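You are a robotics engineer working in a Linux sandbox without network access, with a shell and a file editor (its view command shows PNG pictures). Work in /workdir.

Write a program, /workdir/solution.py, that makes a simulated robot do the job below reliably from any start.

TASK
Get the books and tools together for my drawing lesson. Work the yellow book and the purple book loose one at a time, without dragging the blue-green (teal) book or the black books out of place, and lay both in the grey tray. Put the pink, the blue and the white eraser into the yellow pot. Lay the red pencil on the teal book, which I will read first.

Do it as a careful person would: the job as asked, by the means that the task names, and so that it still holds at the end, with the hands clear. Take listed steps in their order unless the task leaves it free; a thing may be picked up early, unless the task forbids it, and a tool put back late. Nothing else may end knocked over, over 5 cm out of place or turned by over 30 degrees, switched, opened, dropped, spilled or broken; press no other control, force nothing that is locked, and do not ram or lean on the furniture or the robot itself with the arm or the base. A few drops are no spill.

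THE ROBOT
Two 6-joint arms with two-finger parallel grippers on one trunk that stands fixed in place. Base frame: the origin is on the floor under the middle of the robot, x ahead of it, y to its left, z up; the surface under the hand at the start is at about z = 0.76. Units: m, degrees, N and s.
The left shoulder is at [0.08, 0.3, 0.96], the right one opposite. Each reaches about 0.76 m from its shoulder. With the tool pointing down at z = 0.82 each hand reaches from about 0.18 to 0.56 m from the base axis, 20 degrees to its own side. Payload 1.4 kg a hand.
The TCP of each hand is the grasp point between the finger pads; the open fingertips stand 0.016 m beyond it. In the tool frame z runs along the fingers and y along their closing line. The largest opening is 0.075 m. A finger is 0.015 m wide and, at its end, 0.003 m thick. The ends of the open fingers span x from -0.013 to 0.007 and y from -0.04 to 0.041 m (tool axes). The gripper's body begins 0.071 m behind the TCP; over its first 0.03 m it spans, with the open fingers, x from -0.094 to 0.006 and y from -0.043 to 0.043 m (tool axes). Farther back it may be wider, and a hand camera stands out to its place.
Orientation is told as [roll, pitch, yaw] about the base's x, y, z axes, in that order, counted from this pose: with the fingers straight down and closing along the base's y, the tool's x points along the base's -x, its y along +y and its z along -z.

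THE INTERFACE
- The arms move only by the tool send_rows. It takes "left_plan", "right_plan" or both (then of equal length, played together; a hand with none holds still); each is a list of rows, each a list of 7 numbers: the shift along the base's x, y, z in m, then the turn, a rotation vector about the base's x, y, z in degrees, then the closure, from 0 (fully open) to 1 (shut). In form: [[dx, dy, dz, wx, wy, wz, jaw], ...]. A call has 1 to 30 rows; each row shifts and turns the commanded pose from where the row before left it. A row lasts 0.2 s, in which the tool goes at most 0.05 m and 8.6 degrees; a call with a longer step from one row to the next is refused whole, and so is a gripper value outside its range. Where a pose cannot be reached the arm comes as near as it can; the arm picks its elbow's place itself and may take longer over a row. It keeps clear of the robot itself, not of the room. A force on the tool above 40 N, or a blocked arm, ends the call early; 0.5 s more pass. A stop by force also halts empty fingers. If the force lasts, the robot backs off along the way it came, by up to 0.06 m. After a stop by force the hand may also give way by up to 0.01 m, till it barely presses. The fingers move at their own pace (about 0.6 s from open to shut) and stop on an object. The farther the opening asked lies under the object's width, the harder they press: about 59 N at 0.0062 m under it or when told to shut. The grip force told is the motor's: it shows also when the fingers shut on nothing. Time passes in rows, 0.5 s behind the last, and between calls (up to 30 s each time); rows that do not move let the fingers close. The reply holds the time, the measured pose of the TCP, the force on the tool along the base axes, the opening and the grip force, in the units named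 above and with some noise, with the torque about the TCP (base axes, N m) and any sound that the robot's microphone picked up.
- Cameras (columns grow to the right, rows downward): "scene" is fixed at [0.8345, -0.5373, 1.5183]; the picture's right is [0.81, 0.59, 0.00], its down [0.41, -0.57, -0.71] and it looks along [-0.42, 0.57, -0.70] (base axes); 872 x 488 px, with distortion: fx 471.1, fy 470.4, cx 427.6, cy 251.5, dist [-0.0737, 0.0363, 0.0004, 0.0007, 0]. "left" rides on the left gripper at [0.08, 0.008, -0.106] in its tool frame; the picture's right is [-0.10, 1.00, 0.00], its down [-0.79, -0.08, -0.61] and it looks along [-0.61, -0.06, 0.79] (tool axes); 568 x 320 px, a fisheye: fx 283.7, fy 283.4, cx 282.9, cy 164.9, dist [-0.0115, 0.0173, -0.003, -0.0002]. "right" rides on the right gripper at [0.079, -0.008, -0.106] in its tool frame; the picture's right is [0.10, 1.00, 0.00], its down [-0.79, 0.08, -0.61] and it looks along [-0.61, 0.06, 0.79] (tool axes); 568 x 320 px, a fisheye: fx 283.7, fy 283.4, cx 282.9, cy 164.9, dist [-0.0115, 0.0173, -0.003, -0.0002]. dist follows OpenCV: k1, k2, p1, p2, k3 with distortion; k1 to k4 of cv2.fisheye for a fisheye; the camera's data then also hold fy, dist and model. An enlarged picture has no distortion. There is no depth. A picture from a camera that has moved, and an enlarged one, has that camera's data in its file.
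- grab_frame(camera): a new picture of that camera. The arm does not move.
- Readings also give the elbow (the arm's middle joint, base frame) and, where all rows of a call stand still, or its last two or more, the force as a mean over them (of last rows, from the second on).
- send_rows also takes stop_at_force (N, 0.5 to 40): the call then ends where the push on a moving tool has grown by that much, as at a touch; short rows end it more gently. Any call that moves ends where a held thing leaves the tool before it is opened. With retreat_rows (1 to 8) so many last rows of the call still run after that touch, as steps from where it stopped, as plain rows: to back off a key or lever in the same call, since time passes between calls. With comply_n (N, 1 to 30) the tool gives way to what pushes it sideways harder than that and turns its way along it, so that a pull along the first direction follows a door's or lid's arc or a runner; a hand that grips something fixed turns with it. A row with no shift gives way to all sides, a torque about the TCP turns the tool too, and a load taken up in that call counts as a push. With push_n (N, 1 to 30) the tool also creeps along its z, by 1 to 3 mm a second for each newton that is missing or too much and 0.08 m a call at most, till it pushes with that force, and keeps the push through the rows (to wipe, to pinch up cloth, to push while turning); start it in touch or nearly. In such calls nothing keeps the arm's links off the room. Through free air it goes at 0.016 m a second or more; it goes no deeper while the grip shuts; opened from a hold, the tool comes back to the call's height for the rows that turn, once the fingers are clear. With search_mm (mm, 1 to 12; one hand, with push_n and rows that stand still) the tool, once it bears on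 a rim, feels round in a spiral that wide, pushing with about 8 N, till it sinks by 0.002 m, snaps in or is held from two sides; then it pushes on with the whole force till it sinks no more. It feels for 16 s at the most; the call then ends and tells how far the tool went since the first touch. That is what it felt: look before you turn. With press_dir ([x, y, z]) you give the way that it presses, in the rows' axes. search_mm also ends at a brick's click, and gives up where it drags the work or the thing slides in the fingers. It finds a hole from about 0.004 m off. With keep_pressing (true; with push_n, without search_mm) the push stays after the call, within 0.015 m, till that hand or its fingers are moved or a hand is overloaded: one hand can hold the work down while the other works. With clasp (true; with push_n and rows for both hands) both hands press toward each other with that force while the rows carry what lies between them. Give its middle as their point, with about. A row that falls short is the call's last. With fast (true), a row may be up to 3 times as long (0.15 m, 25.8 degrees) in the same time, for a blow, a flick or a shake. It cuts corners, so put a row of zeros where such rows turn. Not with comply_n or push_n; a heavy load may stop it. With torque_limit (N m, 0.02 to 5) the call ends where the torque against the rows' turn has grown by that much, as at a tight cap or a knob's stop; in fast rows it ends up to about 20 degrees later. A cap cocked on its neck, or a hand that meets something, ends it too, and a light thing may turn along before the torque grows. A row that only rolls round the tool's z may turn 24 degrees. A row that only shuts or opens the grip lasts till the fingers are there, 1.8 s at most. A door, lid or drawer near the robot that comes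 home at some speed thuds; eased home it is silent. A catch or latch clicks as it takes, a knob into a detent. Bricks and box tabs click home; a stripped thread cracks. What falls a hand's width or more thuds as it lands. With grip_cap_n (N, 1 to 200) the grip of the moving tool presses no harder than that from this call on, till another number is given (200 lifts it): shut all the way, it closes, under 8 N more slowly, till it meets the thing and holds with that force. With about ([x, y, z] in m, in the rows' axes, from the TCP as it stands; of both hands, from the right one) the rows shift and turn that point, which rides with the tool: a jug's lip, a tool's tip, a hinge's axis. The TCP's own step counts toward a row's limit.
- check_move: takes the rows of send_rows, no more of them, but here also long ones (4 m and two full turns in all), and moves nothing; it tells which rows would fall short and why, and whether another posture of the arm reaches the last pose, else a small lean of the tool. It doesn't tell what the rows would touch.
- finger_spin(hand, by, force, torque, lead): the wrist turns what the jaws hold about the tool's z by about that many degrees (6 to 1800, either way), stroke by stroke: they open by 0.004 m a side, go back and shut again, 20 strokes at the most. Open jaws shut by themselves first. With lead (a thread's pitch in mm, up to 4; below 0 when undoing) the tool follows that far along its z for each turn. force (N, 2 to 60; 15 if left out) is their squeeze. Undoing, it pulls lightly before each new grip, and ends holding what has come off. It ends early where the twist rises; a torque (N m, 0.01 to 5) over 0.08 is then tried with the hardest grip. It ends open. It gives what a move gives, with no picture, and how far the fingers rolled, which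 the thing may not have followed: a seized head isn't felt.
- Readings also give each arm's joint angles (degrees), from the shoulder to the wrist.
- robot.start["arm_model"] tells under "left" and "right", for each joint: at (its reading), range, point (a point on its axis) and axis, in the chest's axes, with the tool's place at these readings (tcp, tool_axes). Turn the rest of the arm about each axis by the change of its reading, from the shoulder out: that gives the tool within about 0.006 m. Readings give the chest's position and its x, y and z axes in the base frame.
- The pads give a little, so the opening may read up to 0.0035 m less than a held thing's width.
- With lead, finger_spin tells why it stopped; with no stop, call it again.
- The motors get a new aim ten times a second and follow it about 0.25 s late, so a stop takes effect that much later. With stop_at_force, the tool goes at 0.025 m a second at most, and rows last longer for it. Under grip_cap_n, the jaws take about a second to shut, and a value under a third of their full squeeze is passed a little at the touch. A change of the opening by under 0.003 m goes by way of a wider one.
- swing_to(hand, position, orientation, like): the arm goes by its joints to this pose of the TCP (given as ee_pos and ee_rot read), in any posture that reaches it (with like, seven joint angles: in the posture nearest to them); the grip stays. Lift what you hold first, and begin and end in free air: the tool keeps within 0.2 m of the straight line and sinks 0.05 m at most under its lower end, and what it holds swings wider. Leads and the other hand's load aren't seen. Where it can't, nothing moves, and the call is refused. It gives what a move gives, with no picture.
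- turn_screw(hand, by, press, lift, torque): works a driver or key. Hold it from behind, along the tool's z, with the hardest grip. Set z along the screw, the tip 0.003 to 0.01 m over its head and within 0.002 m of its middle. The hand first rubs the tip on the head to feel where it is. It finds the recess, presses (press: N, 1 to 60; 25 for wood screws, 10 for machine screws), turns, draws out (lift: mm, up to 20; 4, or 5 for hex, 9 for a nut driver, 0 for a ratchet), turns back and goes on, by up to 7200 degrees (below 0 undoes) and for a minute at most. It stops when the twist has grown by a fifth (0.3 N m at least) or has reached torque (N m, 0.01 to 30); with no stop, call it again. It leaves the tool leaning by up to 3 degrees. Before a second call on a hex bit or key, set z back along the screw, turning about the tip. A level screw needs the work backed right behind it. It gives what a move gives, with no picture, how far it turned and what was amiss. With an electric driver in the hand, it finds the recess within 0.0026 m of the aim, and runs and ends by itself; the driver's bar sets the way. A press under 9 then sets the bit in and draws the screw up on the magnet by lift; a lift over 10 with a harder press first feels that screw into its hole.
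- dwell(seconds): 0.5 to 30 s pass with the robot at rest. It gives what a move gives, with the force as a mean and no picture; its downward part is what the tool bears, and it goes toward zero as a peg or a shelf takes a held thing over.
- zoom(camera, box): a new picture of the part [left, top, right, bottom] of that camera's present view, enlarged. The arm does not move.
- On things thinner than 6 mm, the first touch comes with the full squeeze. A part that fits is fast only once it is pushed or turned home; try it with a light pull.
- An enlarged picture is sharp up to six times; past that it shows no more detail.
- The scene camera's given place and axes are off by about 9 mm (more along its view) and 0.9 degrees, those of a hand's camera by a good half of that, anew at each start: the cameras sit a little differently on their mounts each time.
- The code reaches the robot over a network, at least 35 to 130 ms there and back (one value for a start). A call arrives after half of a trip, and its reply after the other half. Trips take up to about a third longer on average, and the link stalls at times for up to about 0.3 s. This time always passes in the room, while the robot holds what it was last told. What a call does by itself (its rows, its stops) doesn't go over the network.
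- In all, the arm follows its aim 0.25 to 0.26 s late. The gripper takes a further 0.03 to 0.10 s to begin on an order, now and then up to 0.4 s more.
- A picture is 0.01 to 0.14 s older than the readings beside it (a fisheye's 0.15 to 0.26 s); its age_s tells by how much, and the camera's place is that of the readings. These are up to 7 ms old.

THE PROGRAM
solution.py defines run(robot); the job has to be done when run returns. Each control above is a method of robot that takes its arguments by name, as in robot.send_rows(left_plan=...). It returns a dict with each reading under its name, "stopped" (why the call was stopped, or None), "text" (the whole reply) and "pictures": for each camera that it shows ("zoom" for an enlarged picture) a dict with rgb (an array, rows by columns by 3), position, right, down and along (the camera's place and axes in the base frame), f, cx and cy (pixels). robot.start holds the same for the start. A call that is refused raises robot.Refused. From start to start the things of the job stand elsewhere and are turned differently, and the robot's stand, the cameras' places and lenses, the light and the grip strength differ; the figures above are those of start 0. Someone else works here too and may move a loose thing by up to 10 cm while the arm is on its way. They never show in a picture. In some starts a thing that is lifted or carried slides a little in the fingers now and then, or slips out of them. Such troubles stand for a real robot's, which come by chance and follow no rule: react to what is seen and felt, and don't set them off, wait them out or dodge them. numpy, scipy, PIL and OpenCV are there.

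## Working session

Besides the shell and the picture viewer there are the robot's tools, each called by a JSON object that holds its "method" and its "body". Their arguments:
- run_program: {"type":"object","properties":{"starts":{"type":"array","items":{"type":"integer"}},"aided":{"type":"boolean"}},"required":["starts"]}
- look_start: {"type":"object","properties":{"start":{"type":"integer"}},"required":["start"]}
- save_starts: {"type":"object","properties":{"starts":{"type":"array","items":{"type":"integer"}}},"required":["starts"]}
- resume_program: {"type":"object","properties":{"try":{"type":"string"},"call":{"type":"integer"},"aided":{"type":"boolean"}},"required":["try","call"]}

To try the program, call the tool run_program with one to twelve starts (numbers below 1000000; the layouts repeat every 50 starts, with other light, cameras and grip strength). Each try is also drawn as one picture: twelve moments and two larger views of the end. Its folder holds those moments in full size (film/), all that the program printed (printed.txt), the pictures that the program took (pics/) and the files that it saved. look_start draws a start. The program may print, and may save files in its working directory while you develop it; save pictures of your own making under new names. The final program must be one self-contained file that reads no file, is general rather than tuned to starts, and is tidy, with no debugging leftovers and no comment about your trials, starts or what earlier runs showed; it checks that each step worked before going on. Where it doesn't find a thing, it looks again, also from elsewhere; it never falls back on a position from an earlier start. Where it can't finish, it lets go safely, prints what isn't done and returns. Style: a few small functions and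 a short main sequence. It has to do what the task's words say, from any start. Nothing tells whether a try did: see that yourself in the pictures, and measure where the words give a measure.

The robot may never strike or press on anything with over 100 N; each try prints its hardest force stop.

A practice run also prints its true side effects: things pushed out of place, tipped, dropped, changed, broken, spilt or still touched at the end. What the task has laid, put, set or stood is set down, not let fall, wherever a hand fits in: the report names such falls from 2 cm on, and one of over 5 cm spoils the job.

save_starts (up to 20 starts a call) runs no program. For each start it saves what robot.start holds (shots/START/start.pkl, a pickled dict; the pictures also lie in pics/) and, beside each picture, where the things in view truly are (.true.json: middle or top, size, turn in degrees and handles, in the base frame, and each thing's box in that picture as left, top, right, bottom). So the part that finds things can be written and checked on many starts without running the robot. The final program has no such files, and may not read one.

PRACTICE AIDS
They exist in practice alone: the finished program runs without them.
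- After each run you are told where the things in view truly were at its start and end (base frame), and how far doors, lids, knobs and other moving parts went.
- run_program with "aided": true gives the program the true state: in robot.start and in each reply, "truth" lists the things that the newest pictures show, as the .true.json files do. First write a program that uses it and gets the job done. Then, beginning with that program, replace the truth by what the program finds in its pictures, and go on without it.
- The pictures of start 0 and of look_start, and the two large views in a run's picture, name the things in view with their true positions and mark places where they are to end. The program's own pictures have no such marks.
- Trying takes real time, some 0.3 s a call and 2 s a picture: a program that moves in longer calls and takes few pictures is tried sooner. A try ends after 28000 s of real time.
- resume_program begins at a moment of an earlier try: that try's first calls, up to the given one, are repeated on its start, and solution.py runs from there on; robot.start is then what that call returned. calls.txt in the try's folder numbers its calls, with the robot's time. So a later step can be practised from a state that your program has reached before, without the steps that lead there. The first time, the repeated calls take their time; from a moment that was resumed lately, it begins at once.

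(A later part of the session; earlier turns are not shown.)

```bash
cd /workdir; mkdir -p src
cat > src/a_base.py <<'E'
"""Gets a drawing lesson ready: two books into the tray, three erasers into the pot, the red pencil onto the teal book."""
from collections import namedtuple
from itertools import combinations, product

import cv2
import numpy as np
from scipy.optimize import least_squares
from scipy.spatial.transform import Rotation

TABLE = 0.76
X, Y, Z = np.eye(3)
DOWN = np.diag([-1.0, 1.0, -1.0])
OPEN = 0.075
TIP = 0.014  # how far the fingertips stand beyond the TCP
STIFFNESS = np.array([80, 72, 75, 10, 10, 10])  # of the joints' motors, N m per radian
FLEX = 1.3  # degrees that a joint bends unread under the arm's own weight, per m of lever


class Failed(Exception):
    """A step did not work."""


# ---------------------------------------------------------------- geometry

def turn(axis, degrees):
    return Rotation.from_rotvec(np.multiply(axis, degrees), degrees=True).as_matrix()


def unit(v):
    return v / np.linalg.norm(v, axis=-1, keepdims=True)


def wrap(degrees, period=360):
    return (degrees + period / 2) % period - period / 2


def bearing(v):
    return np.degrees(np.arctan2(v[1], v[0]))


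def aim(heading, pitch, roll=0):
    """Tool axes with the fingers pointing along a heading, pitched down and rolled about themselves."""
    return turn(Z, heading) @ turn(Y, pitch - 90) @ turn(Z, roll) @ DOWN


def hand_parts(width):
    """Corner points, in the tool frame, of the two fingers and of the gripper's body."""
    finger = np.array([[0.007, 0, TIP], [0.007, 0.003, TIP], [-0.007, 0, TIP], [-0.007, 0.003, TIP],
                       [0.008, 0.031, -0.055], [-0.03, 0.031, -0.055], [-0.065, 0.004, -0.055], [0.008, 0.004, -0.07]])
    finger = finger + Y * width / 2
    half = max(0.046, width / 2 + 0.031)
    return [finger, finger * [1, -1, 1], np.array(list(product((-0.094, 0.008), (-half, half), (-0.055, -0.09))))]


class View:
    """A picture and the place it was taken from."""

    def __init__(self, pic):
        self.pic, self.rgb = pic, pic["rgb"]
        self.position = np.array(pic["position"], float)
        self.axes = np.array([pic["right"], pic["down"], pic["along"]], float).T
        self.lens = np.array([[pic["f"], 0, pic["cx"]], [0, pic.get("fy", pic["f"]), pic["cy"]], [0, 0, 1]])
        self.clear = np.ones(self.rgb.shape[:2], np.uint8)

    def pixels(self, points):
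        x, y, z = np.moveaxis((points - self.position) @ self.axes, -1, 0)
        r, k = np.hypot(x, y) + 1e-9, self.pic.get("dist", np.zeros(4))
        if self.pic.get("model") == "fisheye":
            a = np.arctan2(r, z)
            a = a * np.polyval([k[3], k[2], k[1], k[0], 1], np.minimum(a * a, 2))
        else:
            a = r / np.maximum(z, 1e-3)
            a = a * np.polyval([k[1], k[0], 1], np.minimum(a * a, 2))
        return np.stack([x * a / r, y * a / r], -1) * self.lens.diagonal()[:2] + self.lens[:2, 2]

    def rays(self, pixels):
        """Directions, in the camera's axes, through pixels of a hand camera."""
        flat = cv2.fisheye.undistortPoints(np.array(pixels, float)[None], self.lens, np.array(self.pic["dist"]))[0]
        return unit(np.c_[flat, np.ones(len(flat))])

    def hide(self, points, margin=5):
        """Marks the part of the picture that a convex body covers."""
        hull = cv2.convexHull(self.pixels(points).astype(np.int32))
        cv2.fillConvexPoly(self.clear, hull, 0)
        cv2.polylines(self.clear, [hull], True, 0, 2 * margin)


# ---------------------------------------------------------------- arms

class Arm:
    """One arm. Its poses are (position, axes) of the true tool: the readings corrected by the calibration."""

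    def __init__(self, robot, name):
        self.robot, self.name, self.reply = robot, name, robot.start
        model, chest = robot.start["arm_model"][name], np.array(robot.start["chest position"])
        self.at, self.range, points, axes = (np.delete(model[k], 2, 0) for k in ("at", "range", "point", "axis"))
        self.points, self.axes = points + chest, unit(axes)
        self.tool = model["tcp"] + chest, np.array(model["tool_axes"]).T
        self.range[2, 0] = 22  # short of the stretched elbow
        self.zero, self.mount = np.zeros(6), np.zeros(6)
        self.command, self.opening = self.joints(), OPEN

    def read(self, key):
        return np.array(self.reply[f"{self.name}_{key}"])

    def joints(self):
        return np.delete(self.read("joint angles"), 2)

    def chain(self, q):
        """The tool's position and axes, and the joints' points and axes, at these angles."""
        rot, shift, points, axes = np.eye(3), np.zeros(3), [], []
        for step, point, axis in zip(turn(self.axes, (q - self.at)[:, None]), self.points, self.axes):
            points.append(rot @ point + shift)
            axes.append(rot @ axis)
            rot, shift = rot @ step, shift + rot @ (point - step @ point)
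        return rot @ self.tool[0] + shift, rot @ self.tool[1], np.array(points), np.array(axes)

    def true_chain(self, q):
        _, _, points, axes = self.chain(q)
        flex = -FLEX * np.cross(axes, points[4] - points)[:, 2] * [0, 1, 1, 0, 0, 0]
        return self.chain(q + self.zero + flex)

    def pose(self):
        return self.true_chain(self.joints())[:2]

    def solve(self, position, axes):
        """Joint readings that come nearest to a pose, and by how much they miss it."""
        low, high = self.range.T + [[2], [-2]]
        q = np.clip(self.at, low, high)
        for _ in range(40):
            p, rot, points, pivots = self.true_chain(q)
            error = np.r_[position - p, 0.1 * Rotation.from_matrix(axes @ rot.T).as_rotvec()]
            slope = np.vstack([np.cross(pivots, p - points).T, 0.1 * pivots.T])
            for _ in range(2):
                step = np.degrees(np.linalg.solve(slope.T @ slope + 1e-4 * np.eye(6), slope.T @ error))
                slope = slope * ~((q <= low) & (step < 0) | (q >= high) & (step > 0))
            if np.abs(step).max() < 0.02:
                break
            q = np.clip(q + step * min(1, 25 / np.abs(step).max()), low, high)
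        return q, np.linalg.norm(error)

    def reaches(self, *poses):
        return all(self.solve(*pose)[1] < 0.001 for pose in poses)

    def play(self, path, openings=None, **options):
        """Sends one row for each set of joint angles. Tells whether the call ran to its end."""
        openings = np.broadcast_to(self.opening if openings is None else openings, len(path))
        poses = [self.chain(q)[:2] for q in [self.command, *path]]
        rows = [np.r_[b[0] - a[0], Rotation.from_matrix(b[1] @ a[1].T).as_rotvec(degrees=True), 1 - w / OPEN].tolist()
                for a, b, w in zip(poses, poses[1:], openings)]
        self.reply = self.robot.send_rows(**{f"{self.name}_plan": rows}, **options)
        whole = not self.reply["stopped"] and "out of reach" not in self.reply["text"]
        self.command, self.opening = (path[-1] if whole else self.joints()), openings[-1]
        return whole

    def ramp(self, start, end, step):
        """Joint angles from start to end, with the tool's steps no longer than given."""
        for n in range(1, 200):
            path = np.linspace(start, end, n + 1)
            places, axes = zip(*(self.chain(q)[:2] for q in path))
            turns = Rotation.from_matrix([b @ a.T for a, b in zip(axes, axes[1:])]).magnitude()
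            if np.linalg.norm(np.diff(places, axis=0), axis=1).max() <= step and np.degrees(turns.max()) <= 8:
                return list(path[1:])

    def go(self, *poses, opening=None, step=0.035):
        """Moves through these poses, each as nearly as the arm can take it."""
        stops = [self.command] + [self.solve(*pose)[0] for pose in poses]
        path = [q for a, b in zip(stops, stops[1:]) for q in self.ramp(a, b, step)]
        for i in range(0, len(path), 30):
            if not self.play(path[i:i + 30], opening):
                raise Failed(f"the {self.name} arm was stopped on its way")

    def settle(self, position, axes):
        """Takes out what friction leaves between the tool and this pose."""
        for _ in range(3):
            error = position - self.pose()[0]
            if not 0.002 < np.linalg.norm(error) < 0.02:
                break
            self.go((self.true_chain(self.command)[0] + 0.8 * error, axes))

    def grip(self, opening, force=200):
        """Sets the fingers and tells the opening they come to."""
        self.play([self.command] * 2, opening, grip_cap_n=force)
        return float(self.read("grip_width"))

    def shoot(self):
        self.reply = self.robot.dwell(seconds=0.5)
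        return self.robot.grab_frame(camera=self.name)["pictures"][self.name], self.joints(), self.read("grip_width")

    def camera(self, pic, q, play=0):
        """The hand camera's view, put at its true place."""
        view = View(pic)
        (p0, rot0), (p, rot) = self.chain(q)[:2], self.true_chain(q + play)[:2]
        view.position = p + rot @ (rot0.T @ (view.position - p0) + self.mount[:3])
        view.axes = rot @ turn(self.mount[3:], 1) @ rot0.T @ view.axes
        return view

    def view(self, pic, q, width):
        view, (p, rot) = self.camera(pic, q), self.true_chain(q)[:2]
        for part in hand_parts(width):
            view.hide(p + part @ rot.T)
        return view

    def look(self, *poses):
        if poses:
            self.go(*poses)
        return self.view(*self.shoot())
E
cat > dev/hook.py <<'E'


# ======================= dev logging =======================
import pickle as _pk, traceback as _tb, time as _tm
np.set_printoptions(precision=3, suppress=True, linewidth=200)
LOG = []
class _Proxy:
    def __init__(s, r): s._r = r; s.start = r.start; s.Refused = r.Refused; LOG.append(('start', {}, r.start)); s.n = 0
    def __getattr__(s, k):
        def f(**a):
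            r = getattr(s._r, k)(**a); LOG.append((k, a, r)); s.n += 1
            odd = [l[:230] for l in r['text'].split('\n') if not l.startswith(('left_', 'right_', 'chest', 't:', 'stops so', 'taken')) and 'allow' not in l and 'times; it has' not in l]
            if odd: print('  !', s.n, k, odd)
            return r
        return f
_run = run
def run(robot):
    global PROXY
    PROXY = _Proxy(robot)
    try: _run(PROXY)
    finally: _pk.dump(LOG, open('log.pkl', 'wb')); print('cpu', round(_tm.process_time()))
E
cat > dev/ex9.py <<'E'
SURVEY = {
    "left": [((0.25, 0.2, 0.99), aim(0, 89)), ((0.33, 0.08, 1.0), aim(-5, 87)), ((0.42, 0.05, 1.05), aim(-30, 70)), ((0.42, 0.22, 1.13), aim(0, 62)), ((0.42, 0.3, 1.08), aim(0, 45)),
             ((0.45, 0.25, 1.08), aim(20, 40, -90)), ((0.48, 0.44, 1.02), aim(0, 65, -50)), ((0.45, 0.35, 1.03), aim(-10, 60, 50))],
    "right": [((0.25, -0.3, 0.99), aim(0, 89)), ((0.36, -0.32, 1.0), aim(0, 89)), ((0.48, -0.28, 1.0), aim(15, 75, 50)), ((0.42, -0.1, 1.03), aim(5, 77)), ((0.46, -0.15, 1.08), aim(5, 45)),
              ((0.48, -0.12, 1.02), aim(15, 70, -45)), ((0.56, -0.08, 0.99), aim(25, 45, -90)), ((0.42, 0.12, 1.03), aim(35, 18, -90)), ((0.44, 0.16, 1.06), aim(35, 33, -90))]}
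def run(robot):
    for name in SURVEY:
        arm = Arm(robot, name)
        p, R = arm.pose()
        arm.go((p - 0.03 * X + 0.03 * Z, R), (p * [0, 1, 0] + [0.3, 0, 1.0], R))
        for i, pose in enumerate(SURVEY[name]):
            arm.go(pose, opening=0); arm.shoot()
            if i == 4: arm.grip(OPEN); arm.shoot()
        if name == 'left': arm.go(((0.2, 0.52, 0.99), aim(55, 89)))
E
cat src/a_base.py dev/ex9.py dev/hook.py > solution.py; python3 - <<'E'
import pickle,time
from solution import *
class R: start=pickle.load(open('shots/0/start.pkl','rb'))
for n in SURVEY:
    a=Arm(R,n); t=time.time(); S=[a.solve(*p) for p in SURVEY[n]]; print(time.time()-t)
    for (q,e),(q0,_) in zip(S,S[:1]+S):
        P=a.ramp(q0,q,0.035); print(q.round(),round(e,4),len(P),min((a.chain(x)[0]+np.vstack(hand_parts(0)+[[[.095,0,-.1]]])@a.chain(x)[1].T)[:,2].min() for x in P).round(3))
    print(time.time()-t)
E
```

```text
0.017231464385986328
[ 23.  -5. 106.  77.  90.  23.] 0.0 1 0.978
[36. 23. 71. 83. 92. 31.] 0.0 5 0.986
[35. 35. 40. 84. 92.  5.] 0.0 4 1.002
[14. 16. 51. 85. 97. 12.] 0.0 6 1.055
[ -0. -10.  99.  45.  90.  -0.] 0.0 4 1.07
[ 25.  -1. 100.  41. 123. -57.] 0.0 10 1.06
[-16.  20.  74.  62.  83. -64.] 0.0 6 1.011
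[-15.  10.  85.  56.  78.  28.] 0.0 12 1.008
0.04865264892578125
0.017193078994750977
[  0. -10. 110.  78.  90.   0.] 0.0 1 0.978
[-3. 15. 82. 81. 90. -3.] 0.0 4 0.985
[  7.  24.  69.  70.  88. -58.] 0.0 9 0.987
[29. 33. 48. 86. 95. 23.] 0.0005 8 0.994
[ 24.   6.  83.  47. 104.  14.] 0.0 4 1.031
[20. 31. 55. 73. 92. 49.] 0.0 6 1.011
[18. 24. 88. 22. 85. 85.] 0.0 6 0.986
[ 49.  15. 113. -21. 103.  94.] 0.0 8 0.989
[ 50.  26.  78.  19. 102.  98.] 0.0 2 1.033
0.04570794105529785
```

```bash
cd /workdir && ls && cat src/a_base.py
```

```text
dev
pics
runs
shots
solution.py
src
start0
view
"""Gets a drawing lesson ready: two books into the tray, three erasers into the pot, the red pencil onto the teal book."""
from collections import namedtuple
from itertools import combinations, product

import cv2
import numpy as np
from scipy.optimize import least_squares
from scipy.spatial.transform import Rotation

TABLE = 0.76
X, Y, Z = np.eye(3)
DOWN = np.diag([-1.0, 1.0, -1.0])
OPEN = 0.075
TIP = 0.014  # how far the fingertips stand beyond the TCP
STIFFNESS = np.array([80, 72, 75, 10, 10, 10])  # of the joints' motors, N m per radian
FLEX = 1.3  # degrees that a joint bends unread under the arm's own weight, per m of lever


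class Failed(Exception):
    """A step did not work."""


# ---------------------------------------------------------------- geometry

def turn(axis, degrees):
    return Rotation.from_rotvec(np.multiply(axis, degrees), degrees=True).as_matrix()


def unit(v):
    return v / np.linalg.norm(v, axis=-1, keepdims=True)


def wrap(degrees, period=360):
    return (degrees + period / 2) % period - period / 2


def bearing(v):
    return np.degrees(np.arctan2(v[1], v[0]))


def aim(heading, pitch, roll=0):
    """Tool axes with the fingers pointing along a heading, pitched down and rolled about themselves."""
    return turn(Z, heading) @ turn(Y, pitch - 90) @ turn(Z, roll) @ DOWN


def hand_parts(width):
    """Corner points, in the tool frame, of the two fingers and of the gripper's body."""
    finger = np.array([[0.007, 0, TIP], [0.007, 0.003, TIP], [-0.007, 0, TIP], [-0.007, 0.003, TIP],
                       [0.008, 0.031, -0.055], [-0.03, 0.031, -0.055], [-0.065, 0.004, -0.055], [0.008, 0.004, -0.07]])
    finger = finger + Y * width / 2
    half = max(0.046, width / 2 + 0.031)
    return [finger, finger * [1, -1, 1], np.array(list(product((-0.094, 0.008), (-half, half), (-0.055, -0.09))))]


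class View:
    """A picture and the place it was taken from."""

    def __init__(self, pic):
        self.pic, self.rgb = pic, pic["rgb"]
        self.position = np.array(pic["position"], float)
        self.axes = np.array([pic["right"], pic["down"], pic["along"]], float).T
        self.lens = np.array([[pic["f"], 0, pic["cx"]], [0, pic.get("fy", pic["f"]), pic["cy"]], [0, 0, 1]])
        self.clear = np.ones(self.rgb.shape[:2], np.uint8)

    def pixels(self, points):
        x, y, z = np.moveaxis((points - self.position) @ self.axes, -1, 0)
        r, k = np.hypot(x, y) + 1e-9, self.pic.get("dist", np.zeros(4))
        if self.pic.get("model") == "fisheye":
            a = np.arctan2(r, z)
            a = a * np.polyval([k[3], k[2], k[1], k[0], 1], np.minimum(a * a, 2))
        else:
            a = r / np.maximum(z, 1e-3)
            a = a * np.polyval([k[1], k[0], 1], np.minimum(a * a, 2))
        return np.stack([x * a / r, y * a / r], -1) * self.lens.diagonal()[:2] + self.lens[:2, 2]

    def rays(self, pixels):
        """Directions, in the camera's axes, through pixels of a hand camera."""
        flat = cv2.fisheye.undistortPoints(np.array(pixels, float)[None], self.lens, np.array(self.pic["dist"]))[0]
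        return unit(np.c_[flat, np.ones(len(flat))])

    def hide(self, points, margin=5):
        """Marks the part of the picture that a convex body covers."""
        hull = cv2.convexHull(self.pixels(points).astype(np.int32))
        cv2.fillConvexPoly(self.clear, hull, 0)
        cv2.polylines(self.clear, [hull], True, 0, 2 * margin)


# ---------------------------------------------------------------- arms

class Arm:
    """One arm. Its poses are (position, axes) of the true tool: the readings corrected by the calibration."""

    def __init__(self, robot, name):
        self.robot, self.name, self.reply = robot, name, robot.start
        model, chest = robot.start["arm_model"][name], np.array(robot.start["chest position"])
        self.at, self.range, points, axes = (np.delete(model[k], 2, 0) for k in ("at", "range", "point", "axis"))
        self.points, self.axes = points + chest, unit(axes)
        self.tool = model["tcp"] + chest, np.array(model["tool_axes"]).T
        self.range[2, 0] = 22  # short of the stretched elbow
        self.zero, self.mount = np.zeros(6), np.zeros(6)
        self.command, self.opening = self.joints(), OPEN

    def read(self, key):
        return np.array(self.reply[f"{self.name}_{key}"])

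    def joints(self):
        return np.delete(self.read("joint angles"), 2)

    def chain(self, q):
        """The tool's position and axes, and the joints' points and axes, at these angles."""
        rot, shift, points, axes = np.eye(3), np.zeros(3), [], []
        for step, point, axis in zip(turn(self.axes, (q - self.at)[:, None]), self.points, self.axes):
            points.append(rot @ point + shift)
            axes.append(rot @ axis)
            rot, shift = rot @ step, shift + rot @ (point - step @ point)
        return rot @ self.tool[0] + shift, rot @ self.tool[1], np.array(points), np.array(axes)

    def true_chain(self, q):
        _, _, points, axes = self.chain(q)
        flex = -FLEX * np.cross(axes, points[4] - points)[:, 2] * [0, 1, 1, 0, 0, 0]
        return self.chain(q + self.zero + flex)

    def pose(self):
        return self.true_chain(self.joints())[:2]

    def solve(self, position, axes):
        """Joint readings that come nearest to a pose, and by how much they miss it."""
        low, high = self.range.T + [[2], [-2]]
        q = np.clip(self.at, low, high)
        for _ in range(40):
            p, rot, points, pivots = self.true_chain(q)
            error = np.r_[position - p, 0.1 * Rotation.from_matrix(axes @ rot.T).as_rotvec()]
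            slope = np.vstack([np.cross(pivots, p - points).T, 0.1 * pivots.T])
            for _ in range(2):
                step = np.degrees(np.linalg.solve(slope.T @ slope + 1e-4 * np.eye(6), slope.T @ error))
                slope = slope * ~((q <= low) & (step < 0) | (q >= high) & (step > 0))
            if np.abs(step).max() < 0.02:
                break
            q = np.clip(q + step * min(1, 25 / np.abs(step).max()), low, high)
        return q, np.linalg.norm(error)

    def reaches(self, *poses):
        return all(self.solve(*pose)[1] < 0.001 for pose in poses)

    def play(self, path, openings=None, **options):
        """Sends one row for each set of joint angles. Tells whether the call ran to its end."""
        openings = np.broadcast_to(self.opening if openings is None else openings, len(path))
        poses = [self.chain(q)[:2] for q in [self.command, *path]]
        rows = [np.r_[b[0] - a[0], Rotation.from_matrix(b[1] @ a[1].T).as_rotvec(degrees=True), 1 - w / OPEN].tolist()
                for a, b, w in zip(poses, poses[1:], openings)]
        self.reply = self.robot.send_rows(**{f"{self.name}_plan": rows}, **options)
        whole = not self.reply["stopped"] and "out of reach" not in self.reply["text"]
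        self.command, self.opening = (path[-1] if whole else self.joints()), openings[-1]
        return whole

    def ramp(self, start, end, step):
        """Joint angles from start to end, with the tool's steps no longer than given."""
        for n in range(1, 200):
            path = np.linspace(start, end, n + 1)
            places, axes = zip(*(self.chain(q)[:2] for q in path))
            turns = Rotation.from_matrix([b @ a.T for a, b in zip(axes, axes[1:])]).magnitude()
            if np.linalg.norm(np.diff(places, axis=0), axis=1).max() <= step and np.degrees(turns.max()) <= 8:
                return list(path[1:])

    def go(self, *poses, opening=None, step=0.035):
        """Moves through these poses, each as nearly as the arm can take it."""
        stops = [self.command] + [self.solve(*pose)[0] for pose in poses]
        path = [q for a, b in zip(stops, stops[1:]) for q in self.ramp(a, b, step)]
        for i in range(0, len(path), 30):
            if not self.play(path[i:i + 30], opening):
                raise Failed(f"the {self.name} arm was stopped on its way")

    def settle(self, position, axes):
        """Takes out what friction leaves between the tool and this pose."""
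        for _ in range(3):
            error = position - self.pose()[0]
            if not 0.002 < np.linalg.norm(error) < 0.02:
                break
            self.go((self.true_chain(self.command)[0] + 0.8 * error, axes))

    def grip(self, opening, force=200):
        """Sets the fingers and tells the opening they come to."""
        self.play([self.command] * 2, opening, grip_cap_n=force)
        return float(self.read("grip_width"))

    def shoot(self):
        self.reply = self.robot.dwell(seconds=0.5)
        return self.robot.grab_frame(camera=self.name)["pictures"][self.name], self.joints(), self.read("grip_width")

    def camera(self, pic, q, play=0):
        """The hand camera's view, put at its true place."""
        view = View(pic)
        (p0, rot0), (p, rot) = self.chain(q)[:2], self.true_chain(q + play)[:2]
        view.position = p + rot @ (rot0.T @ (view.position - p0) + self.mount[:3])
        view.axes = rot @ turn(self.mount[3:], 1) @ rot0.T @ view.axes
        return view

    def view(self, pic, q, width):
        view, (p, rot) = self.camera(pic, q), self.true_chain(q)[:2]
        for part in hand_parts(width):
            view.hide(p + part @ rot.T)
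        return view

    def look(self, *poses):
        if poses:
            self.go(*poses)
        return self.view(*self.shoot())
```

```bash
cd /workdir && cat dev/ex9.py dev/hook.py && cat dev/ba2.py && cat dev/mont.py
```

```text
SURVEY = {
    "left": [((0.25, 0.2, 0.99), aim(0, 89)), ((0.33, 0.08, 1.0), aim(-5, 87)), ((0.42, 0.05, 1.05), aim(-30, 70)), ((0.42, 0.22, 1.13), aim(0, 62)), ((0.42, 0.3, 1.08), aim(0, 45)),
             ((0.45, 0.25, 1.08), aim(20, 40, -90)), ((0.48, 0.44, 1.02), aim(0, 65, -50)), ((0.45, 0.35, 1.03), aim(-10, 60, 50))],
    "right": [((0.25, -0.3, 0.99), aim(0, 89)), ((0.36, -0.32, 1.0), aim(0, 89)), ((0.48, -0.28, 1.0), aim(15, 75, 50)), ((0.42, -0.1, 1.03), aim(5, 77)), ((0.46, -0.15, 1.08), aim(5, 45)),
              ((0.48, -0.12, 1.02), aim(15, 70, -45)), ((0.56, -0.08, 0.99), aim(25, 45, -90)), ((0.42, 0.12, 1.03), aim(35, 18, -90)), ((0.44, 0.16, 1.06), aim(35, 33, -90))]}
def run(robot):
    for name in SURVEY:
        arm = Arm(robot, name)
        p, R = arm.pose()
        arm.go((p - 0.03 * X + 0.03 * Z, R), (p * [0, 1, 0] + [0.3, 0, 1.0], R))
        for i, pose in enumerate(SURVEY[name]):
            arm.go(pose, opening=0); arm.shoot()
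            if i == 4: arm.grip(OPEN); arm.shoot()
        if name == 'left': arm.go(((0.2, 0.52, 0.99), aim(55, 89)))


# ======================= dev logging =======================
import pickle as _pk, traceback as _tb, time as _tm
np.set_printoptions(precision=3, suppress=True, linewidth=200)
LOG = []
class _Proxy:
    def __init__(s, r): s._r = r; s.start = r.start; s.Refused = r.Refused; LOG.append(('start', {}, r.start)); s.n = 0
    def __getattr__(s, k):
        def f(**a):
            r = getattr(s._r, k)(**a); LOG.append((k, a, r)); s.n += 1
            odd = [l[:230] for l in r['text'].split('\n') if not l.startswith(('left_', 'right_', 'chest', 't:', 'stops so', 'taken')) and 'allow' not in l and 'times; it has' not in l]
            if odd: print('  !', s.n, k, odd)
            return r
        return f
_run = run
def run(robot):
    global PROXY
    PROXY = _Proxy(robot)
    try: _run(PROXY)
    finally: _pk.dump(LOG, open('log.pkl', 'wb')); print('cpu', round(_tm.process_time()))
exec(open('dev/ba.py').read().split("def poses")[0])
def grav(q):
    p,R,P_,A=K.fk(q,True)
    pts=[(1,1.3,(P_[1]+P_[2])/2),(2,0.9,(P_[2]+P_[3])/2),(3,.46,P_[4]),(4,.35,P_[5]),(5,.55,p+R@[-.035,0,-.09])]
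    return np.array([sum(np.cross(A[j],x-P_[j])[2]*-9.8*m for k,m,x in pts if k>=j) for j in range(6)])
G=np.array([grav(q) for q in Q])
def poses(x):
    out=[];dt=[]
    for n,(q,c,(p0,R0),g) in enumerate(zip(Q,C,T0,G)):
        p,R=K.fk(q+x[:6]+x[12:18]*g+x[18:24]*np.tanh(g/0.05)+x[24+6*n:30+6*n]); D=R@R0.T
        out.append((p+D@(c['position']-p0)+R@x[6:9]/1000,R@rv(np.radians(x[9:12]))@R0.T@camR(c))); dt.append(p-p0)
    return out,np.array(dt)
I=np.concatenate([[i]*len(a) for i,j,a,b in P]);J=np.concatenate([[j]*len(a) for i,j,a,b in P]);AA=np.vstack([p[2] for p in P]);BB=np.vstack([p[3] for p in P])
un=lambda v:v/np.linalg.norm(v,axis=1)[:,None]
def epi(T):
    o=np.array([t[0] for t in T]);R=np.array([t[1] for t in T])
    A=np.einsum('nij,nj->ni',R[I],AA);B=np.einsum('nij,nj->ni',R[J],BB);t=un(o[J]-o[I])
    na=np.cross(t,A);nb=np.cross(t,B); e=283*(na*B).sum(1)/np.sqrt((na**2).sum(1)+(nb**2).sum(1)+1e-6)
    X=o[I]+A*((0.76-o[I,2])/np.minimum(A[:,2],-.05))[:,None]
    return np.r_[e,200*(np.cross(un(X-o[J]),B)*un(na)).sum(1)]
z=1e-5;n=len(V)
for name,sg in(('joints',[z]+[3]*5+[4]*3+[.4]*3+[z]*(12+6*n)),('grav',[z]+[3]*5+[4]*3+[.4]*3+[z,.2,.2,1,1,1]+[z]*(6+6*n)),('g+b',[z]+[3]*5+[4]*3+[.4]*3+[z,.2,.2,1,1,1]+[z,z,z,.5,.5,.5]+[z]*6*n),('free',[z]+[3]*5+[4]*3+[.4]*3+[z,.2,.2,1,1,1]+[z,z,z,.5,.5,.5]+[.2,z,z,z,z,z]*n)):
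    sg=np.array(sg);act=sg>z;x=np.zeros(act.sum())
    def full(x): y=np.zeros(len(sg));y[act]=x;return y*sg
    for fs,ls in((5,'soft_l1'),(1.5,'cauchy'),(0.5,'cauchy')):
        s=least_squares(lambda x:np.r_[epi(poses(full(x))[0])[:len(I)*(1 if fs>3 else 2)],np.tile(x*0.1,30)],x,loss=ls,f_scale=fs,max_nfev=25);x=s.x
    y=full(x);print(name,y[:6],y[6:9],y[9:12],'g',y[13:18],'b',y[21:24],'med',np.median(np.abs(s.fun[:len(I)])).round(3),(np.abs(s.fun[len(I):2*len(I)])<1).mean().round(2))
print(y[24::6]); print(np.diff([q[0] for q in Q],prepend=0))
import sys,cv2,numpy as np
out=sys.argv[1]; cols=int(sys.argv[2]); sc=float(sys.argv[3])
ims=[cv2.imread(p) for p in sys.argv[4:]]
h,w=ims[0].shape[:2]
ims=[cv2.resize(i,(int(w*sc),int(h*sc)),interpolation=cv2.INTER_AREA if sc<1 else cv2.INTER_CUBIC) for i in ims]
for i,p in zip(ims,sys.argv[4:]): cv2.putText(i,p[-32:],(3,12),0,0.4,(0,255,255),1)
while len(ims)%cols: ims.append(ims[0]*0)
cv2.imwrite(out,np.vstack([np.hstack(ims[i:i+cols]) for i in range(0,len(ims),cols)]))
```

```bash
cd /workdir && cat src/a_base.py dev/ex9.py dev/hook.py | diff - solution.py && echo same; cat dev/ba.py; cat dev/tab.py; ls runs | tail -5; df -h . | tail -1
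```

```text
same
import sys; sys.path.insert(0,'dev')
from lib import *; import pickle,itertools
np.set_printoptions(precision=2,suppress=True,linewidth=200)
L=pickle.load(open(sys.argv[1]+'/log.pkl','rb')); h='right'
K=Kin(L[0][1]['arm_model'][h]); V=[l for l in L if l[0]==h]
if len(sys.argv)>2:
    g=lambda i:(255*(i[...,::-1]/255.)**0.6).astype('uint8')
    ims=[cv2.resize(g(l[1]['pictures'][l[0]]['rgb']),(454,256)) for l in L[1:25]]
    cv2.imwrite('view/m2.png',np.vstack([np.hstack(ims[i:i+4]) for i in range(0,24,4)]))
sift=cv2.SIFT_create(contrastThreshold=0.02); F=[]
for l in V:
    c=l[1]['pictures'][h]; g=(255*(c['rgb'].mean(2)/255)**0.5).astype('uint8')
    m=np.full(g.shape,255,'uint8'); cv2.fillPoly(m,[np.array([(215,115),(90,250),(120,320),(225,320)]),np.array([(345,125),(465,260),(430,320),(335,320)])],0); m[270:,100:450]=0
    if l[2][h+'_grip_width']<0.02: m[120:,170:400]=0
    k,d=sift.detectAndCompute(g,m); F.append((rays_c(c,[p.pt for p in k]),d))
P=[]
for i,j in itertools.combinations(range(len(V)),2):
    m=[a for a,b in cv2.BFMatcher().knnMatch(F[i][1],F[j][1],k=2) if a.distance<0.72*b.distance]
    if len(m)<20: continue
    a=F[i][0][[x.queryIdx for x in m]];b=F[j][0][[x.trainIdx for x in m]]
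    E,inl=cv2.findEssentialMat(a[:,:2]/a[:,2:],b[:,:2]/b[:,2:],np.eye(3),cv2.RANSAC,0.999,0.004); inl=inl.ravel()>0
    if inl.sum()>=15: P.append((i,j,a[inl],b[inl]))
print(len(P),sum(len(p[2]) for p in P),np.bincount([x for p in P for x in p[:2]]))
Q=[np.delete(l[2][h+'_joint angles'],2) for l in V]; C=[l[1]['pictures'][h] for l in V]
T0=[K.fk(q) for q in Q]
print('fk-vs-read',np.abs([t[0]-l[2][h+'_ee_pos'] for t,l in zip(T0,V)]).max(0)*1000)
def poses(x):
    out=[];dt=[]
    for q,c,(p0,R0) in zip(Q,C,T0):
        p,R=K.fk(q+x[:6]); D=R@R0.T
        out.append((p+D@(c['position']-p0)+R@x[6:9]/1000,R@rv(np.radians(x[9:12]))@R0.T@camR(c))); dt.append(p-p0)
    return out,np.array(dt)
def epi(T):
    r=[]
    for i,j,a,b in P:
        t=T[j][0]-T[i][0];t=t/np.linalg.norm(t);A=a@T[i][1].T;B=b@T[j][1].T
        na=np.cross(t,A);nb=np.cross(t,B); r.append(283*(na*B).sum(1)/np.sqrt((na**2).sum(1)+(nb**2).sum(1)+1e-6))
    return np.concatenate(r)
for name,sg in(('joints',[3]*6+[4]*3+[.4]*3),('toolframe',[.001]*6+[10]*3+[4]*3),('both',[3]*6+[10]*3+[4]*3)):
    x=np.zeros(12)
    for fs in(5,0.5):
        s=least_squares(lambda x:np.r_[epi(poses(x*sg)[0]),np.tile(x*0.1,30)],x,loss='soft_l1',f_scale=fs);x=s.x
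    print(name,x*sg,'med',np.median(np.abs(s.fun[:-360])).round(3),'tcp err',np.abs(poses(x*sg)[1]).mean(0)*1000)
import json,pickle,sys,glob,numpy as np
ss=sorted(int(p.split('/')[-1]) for p in glob.glob('shots/*'))
for s in ss:
    d=pickle.load(open(f'shots/{s}/start.pkl','rb'))
    th={}
    for c in ['scene','left','right']:
        for t in json.load(open(f'shots/{s}/pics/000_{c}.true.json'))['things']:
            if t['name']=='book' and t['centre'][2]<0.9: continue
            th[t['name']]=t
    f=lambda n: '%.2f,%.2f,%4d'%(*th[n]['centre'][:2],th[n]['yaw']) if n in th else '-'
    print(s,'cam',np.round(d['pictures']['scene']['position'],1),'L',np.round(d['left_ee_pos'][:2],2),'R',np.round(d['right_ee_pos'][:2],2),'B',f('book'),'T',f('drawing tray'),'P',f('pencil pot')[:-5],'pen',f('two B pencil'),'|',f('big eraser'),'|',f('eraser'),'|',f('small eraser'))
009_start5
010_start5
011_start11
011_start21
011_start6
/dev/vda        252G  1.8G   80G   3% /
```

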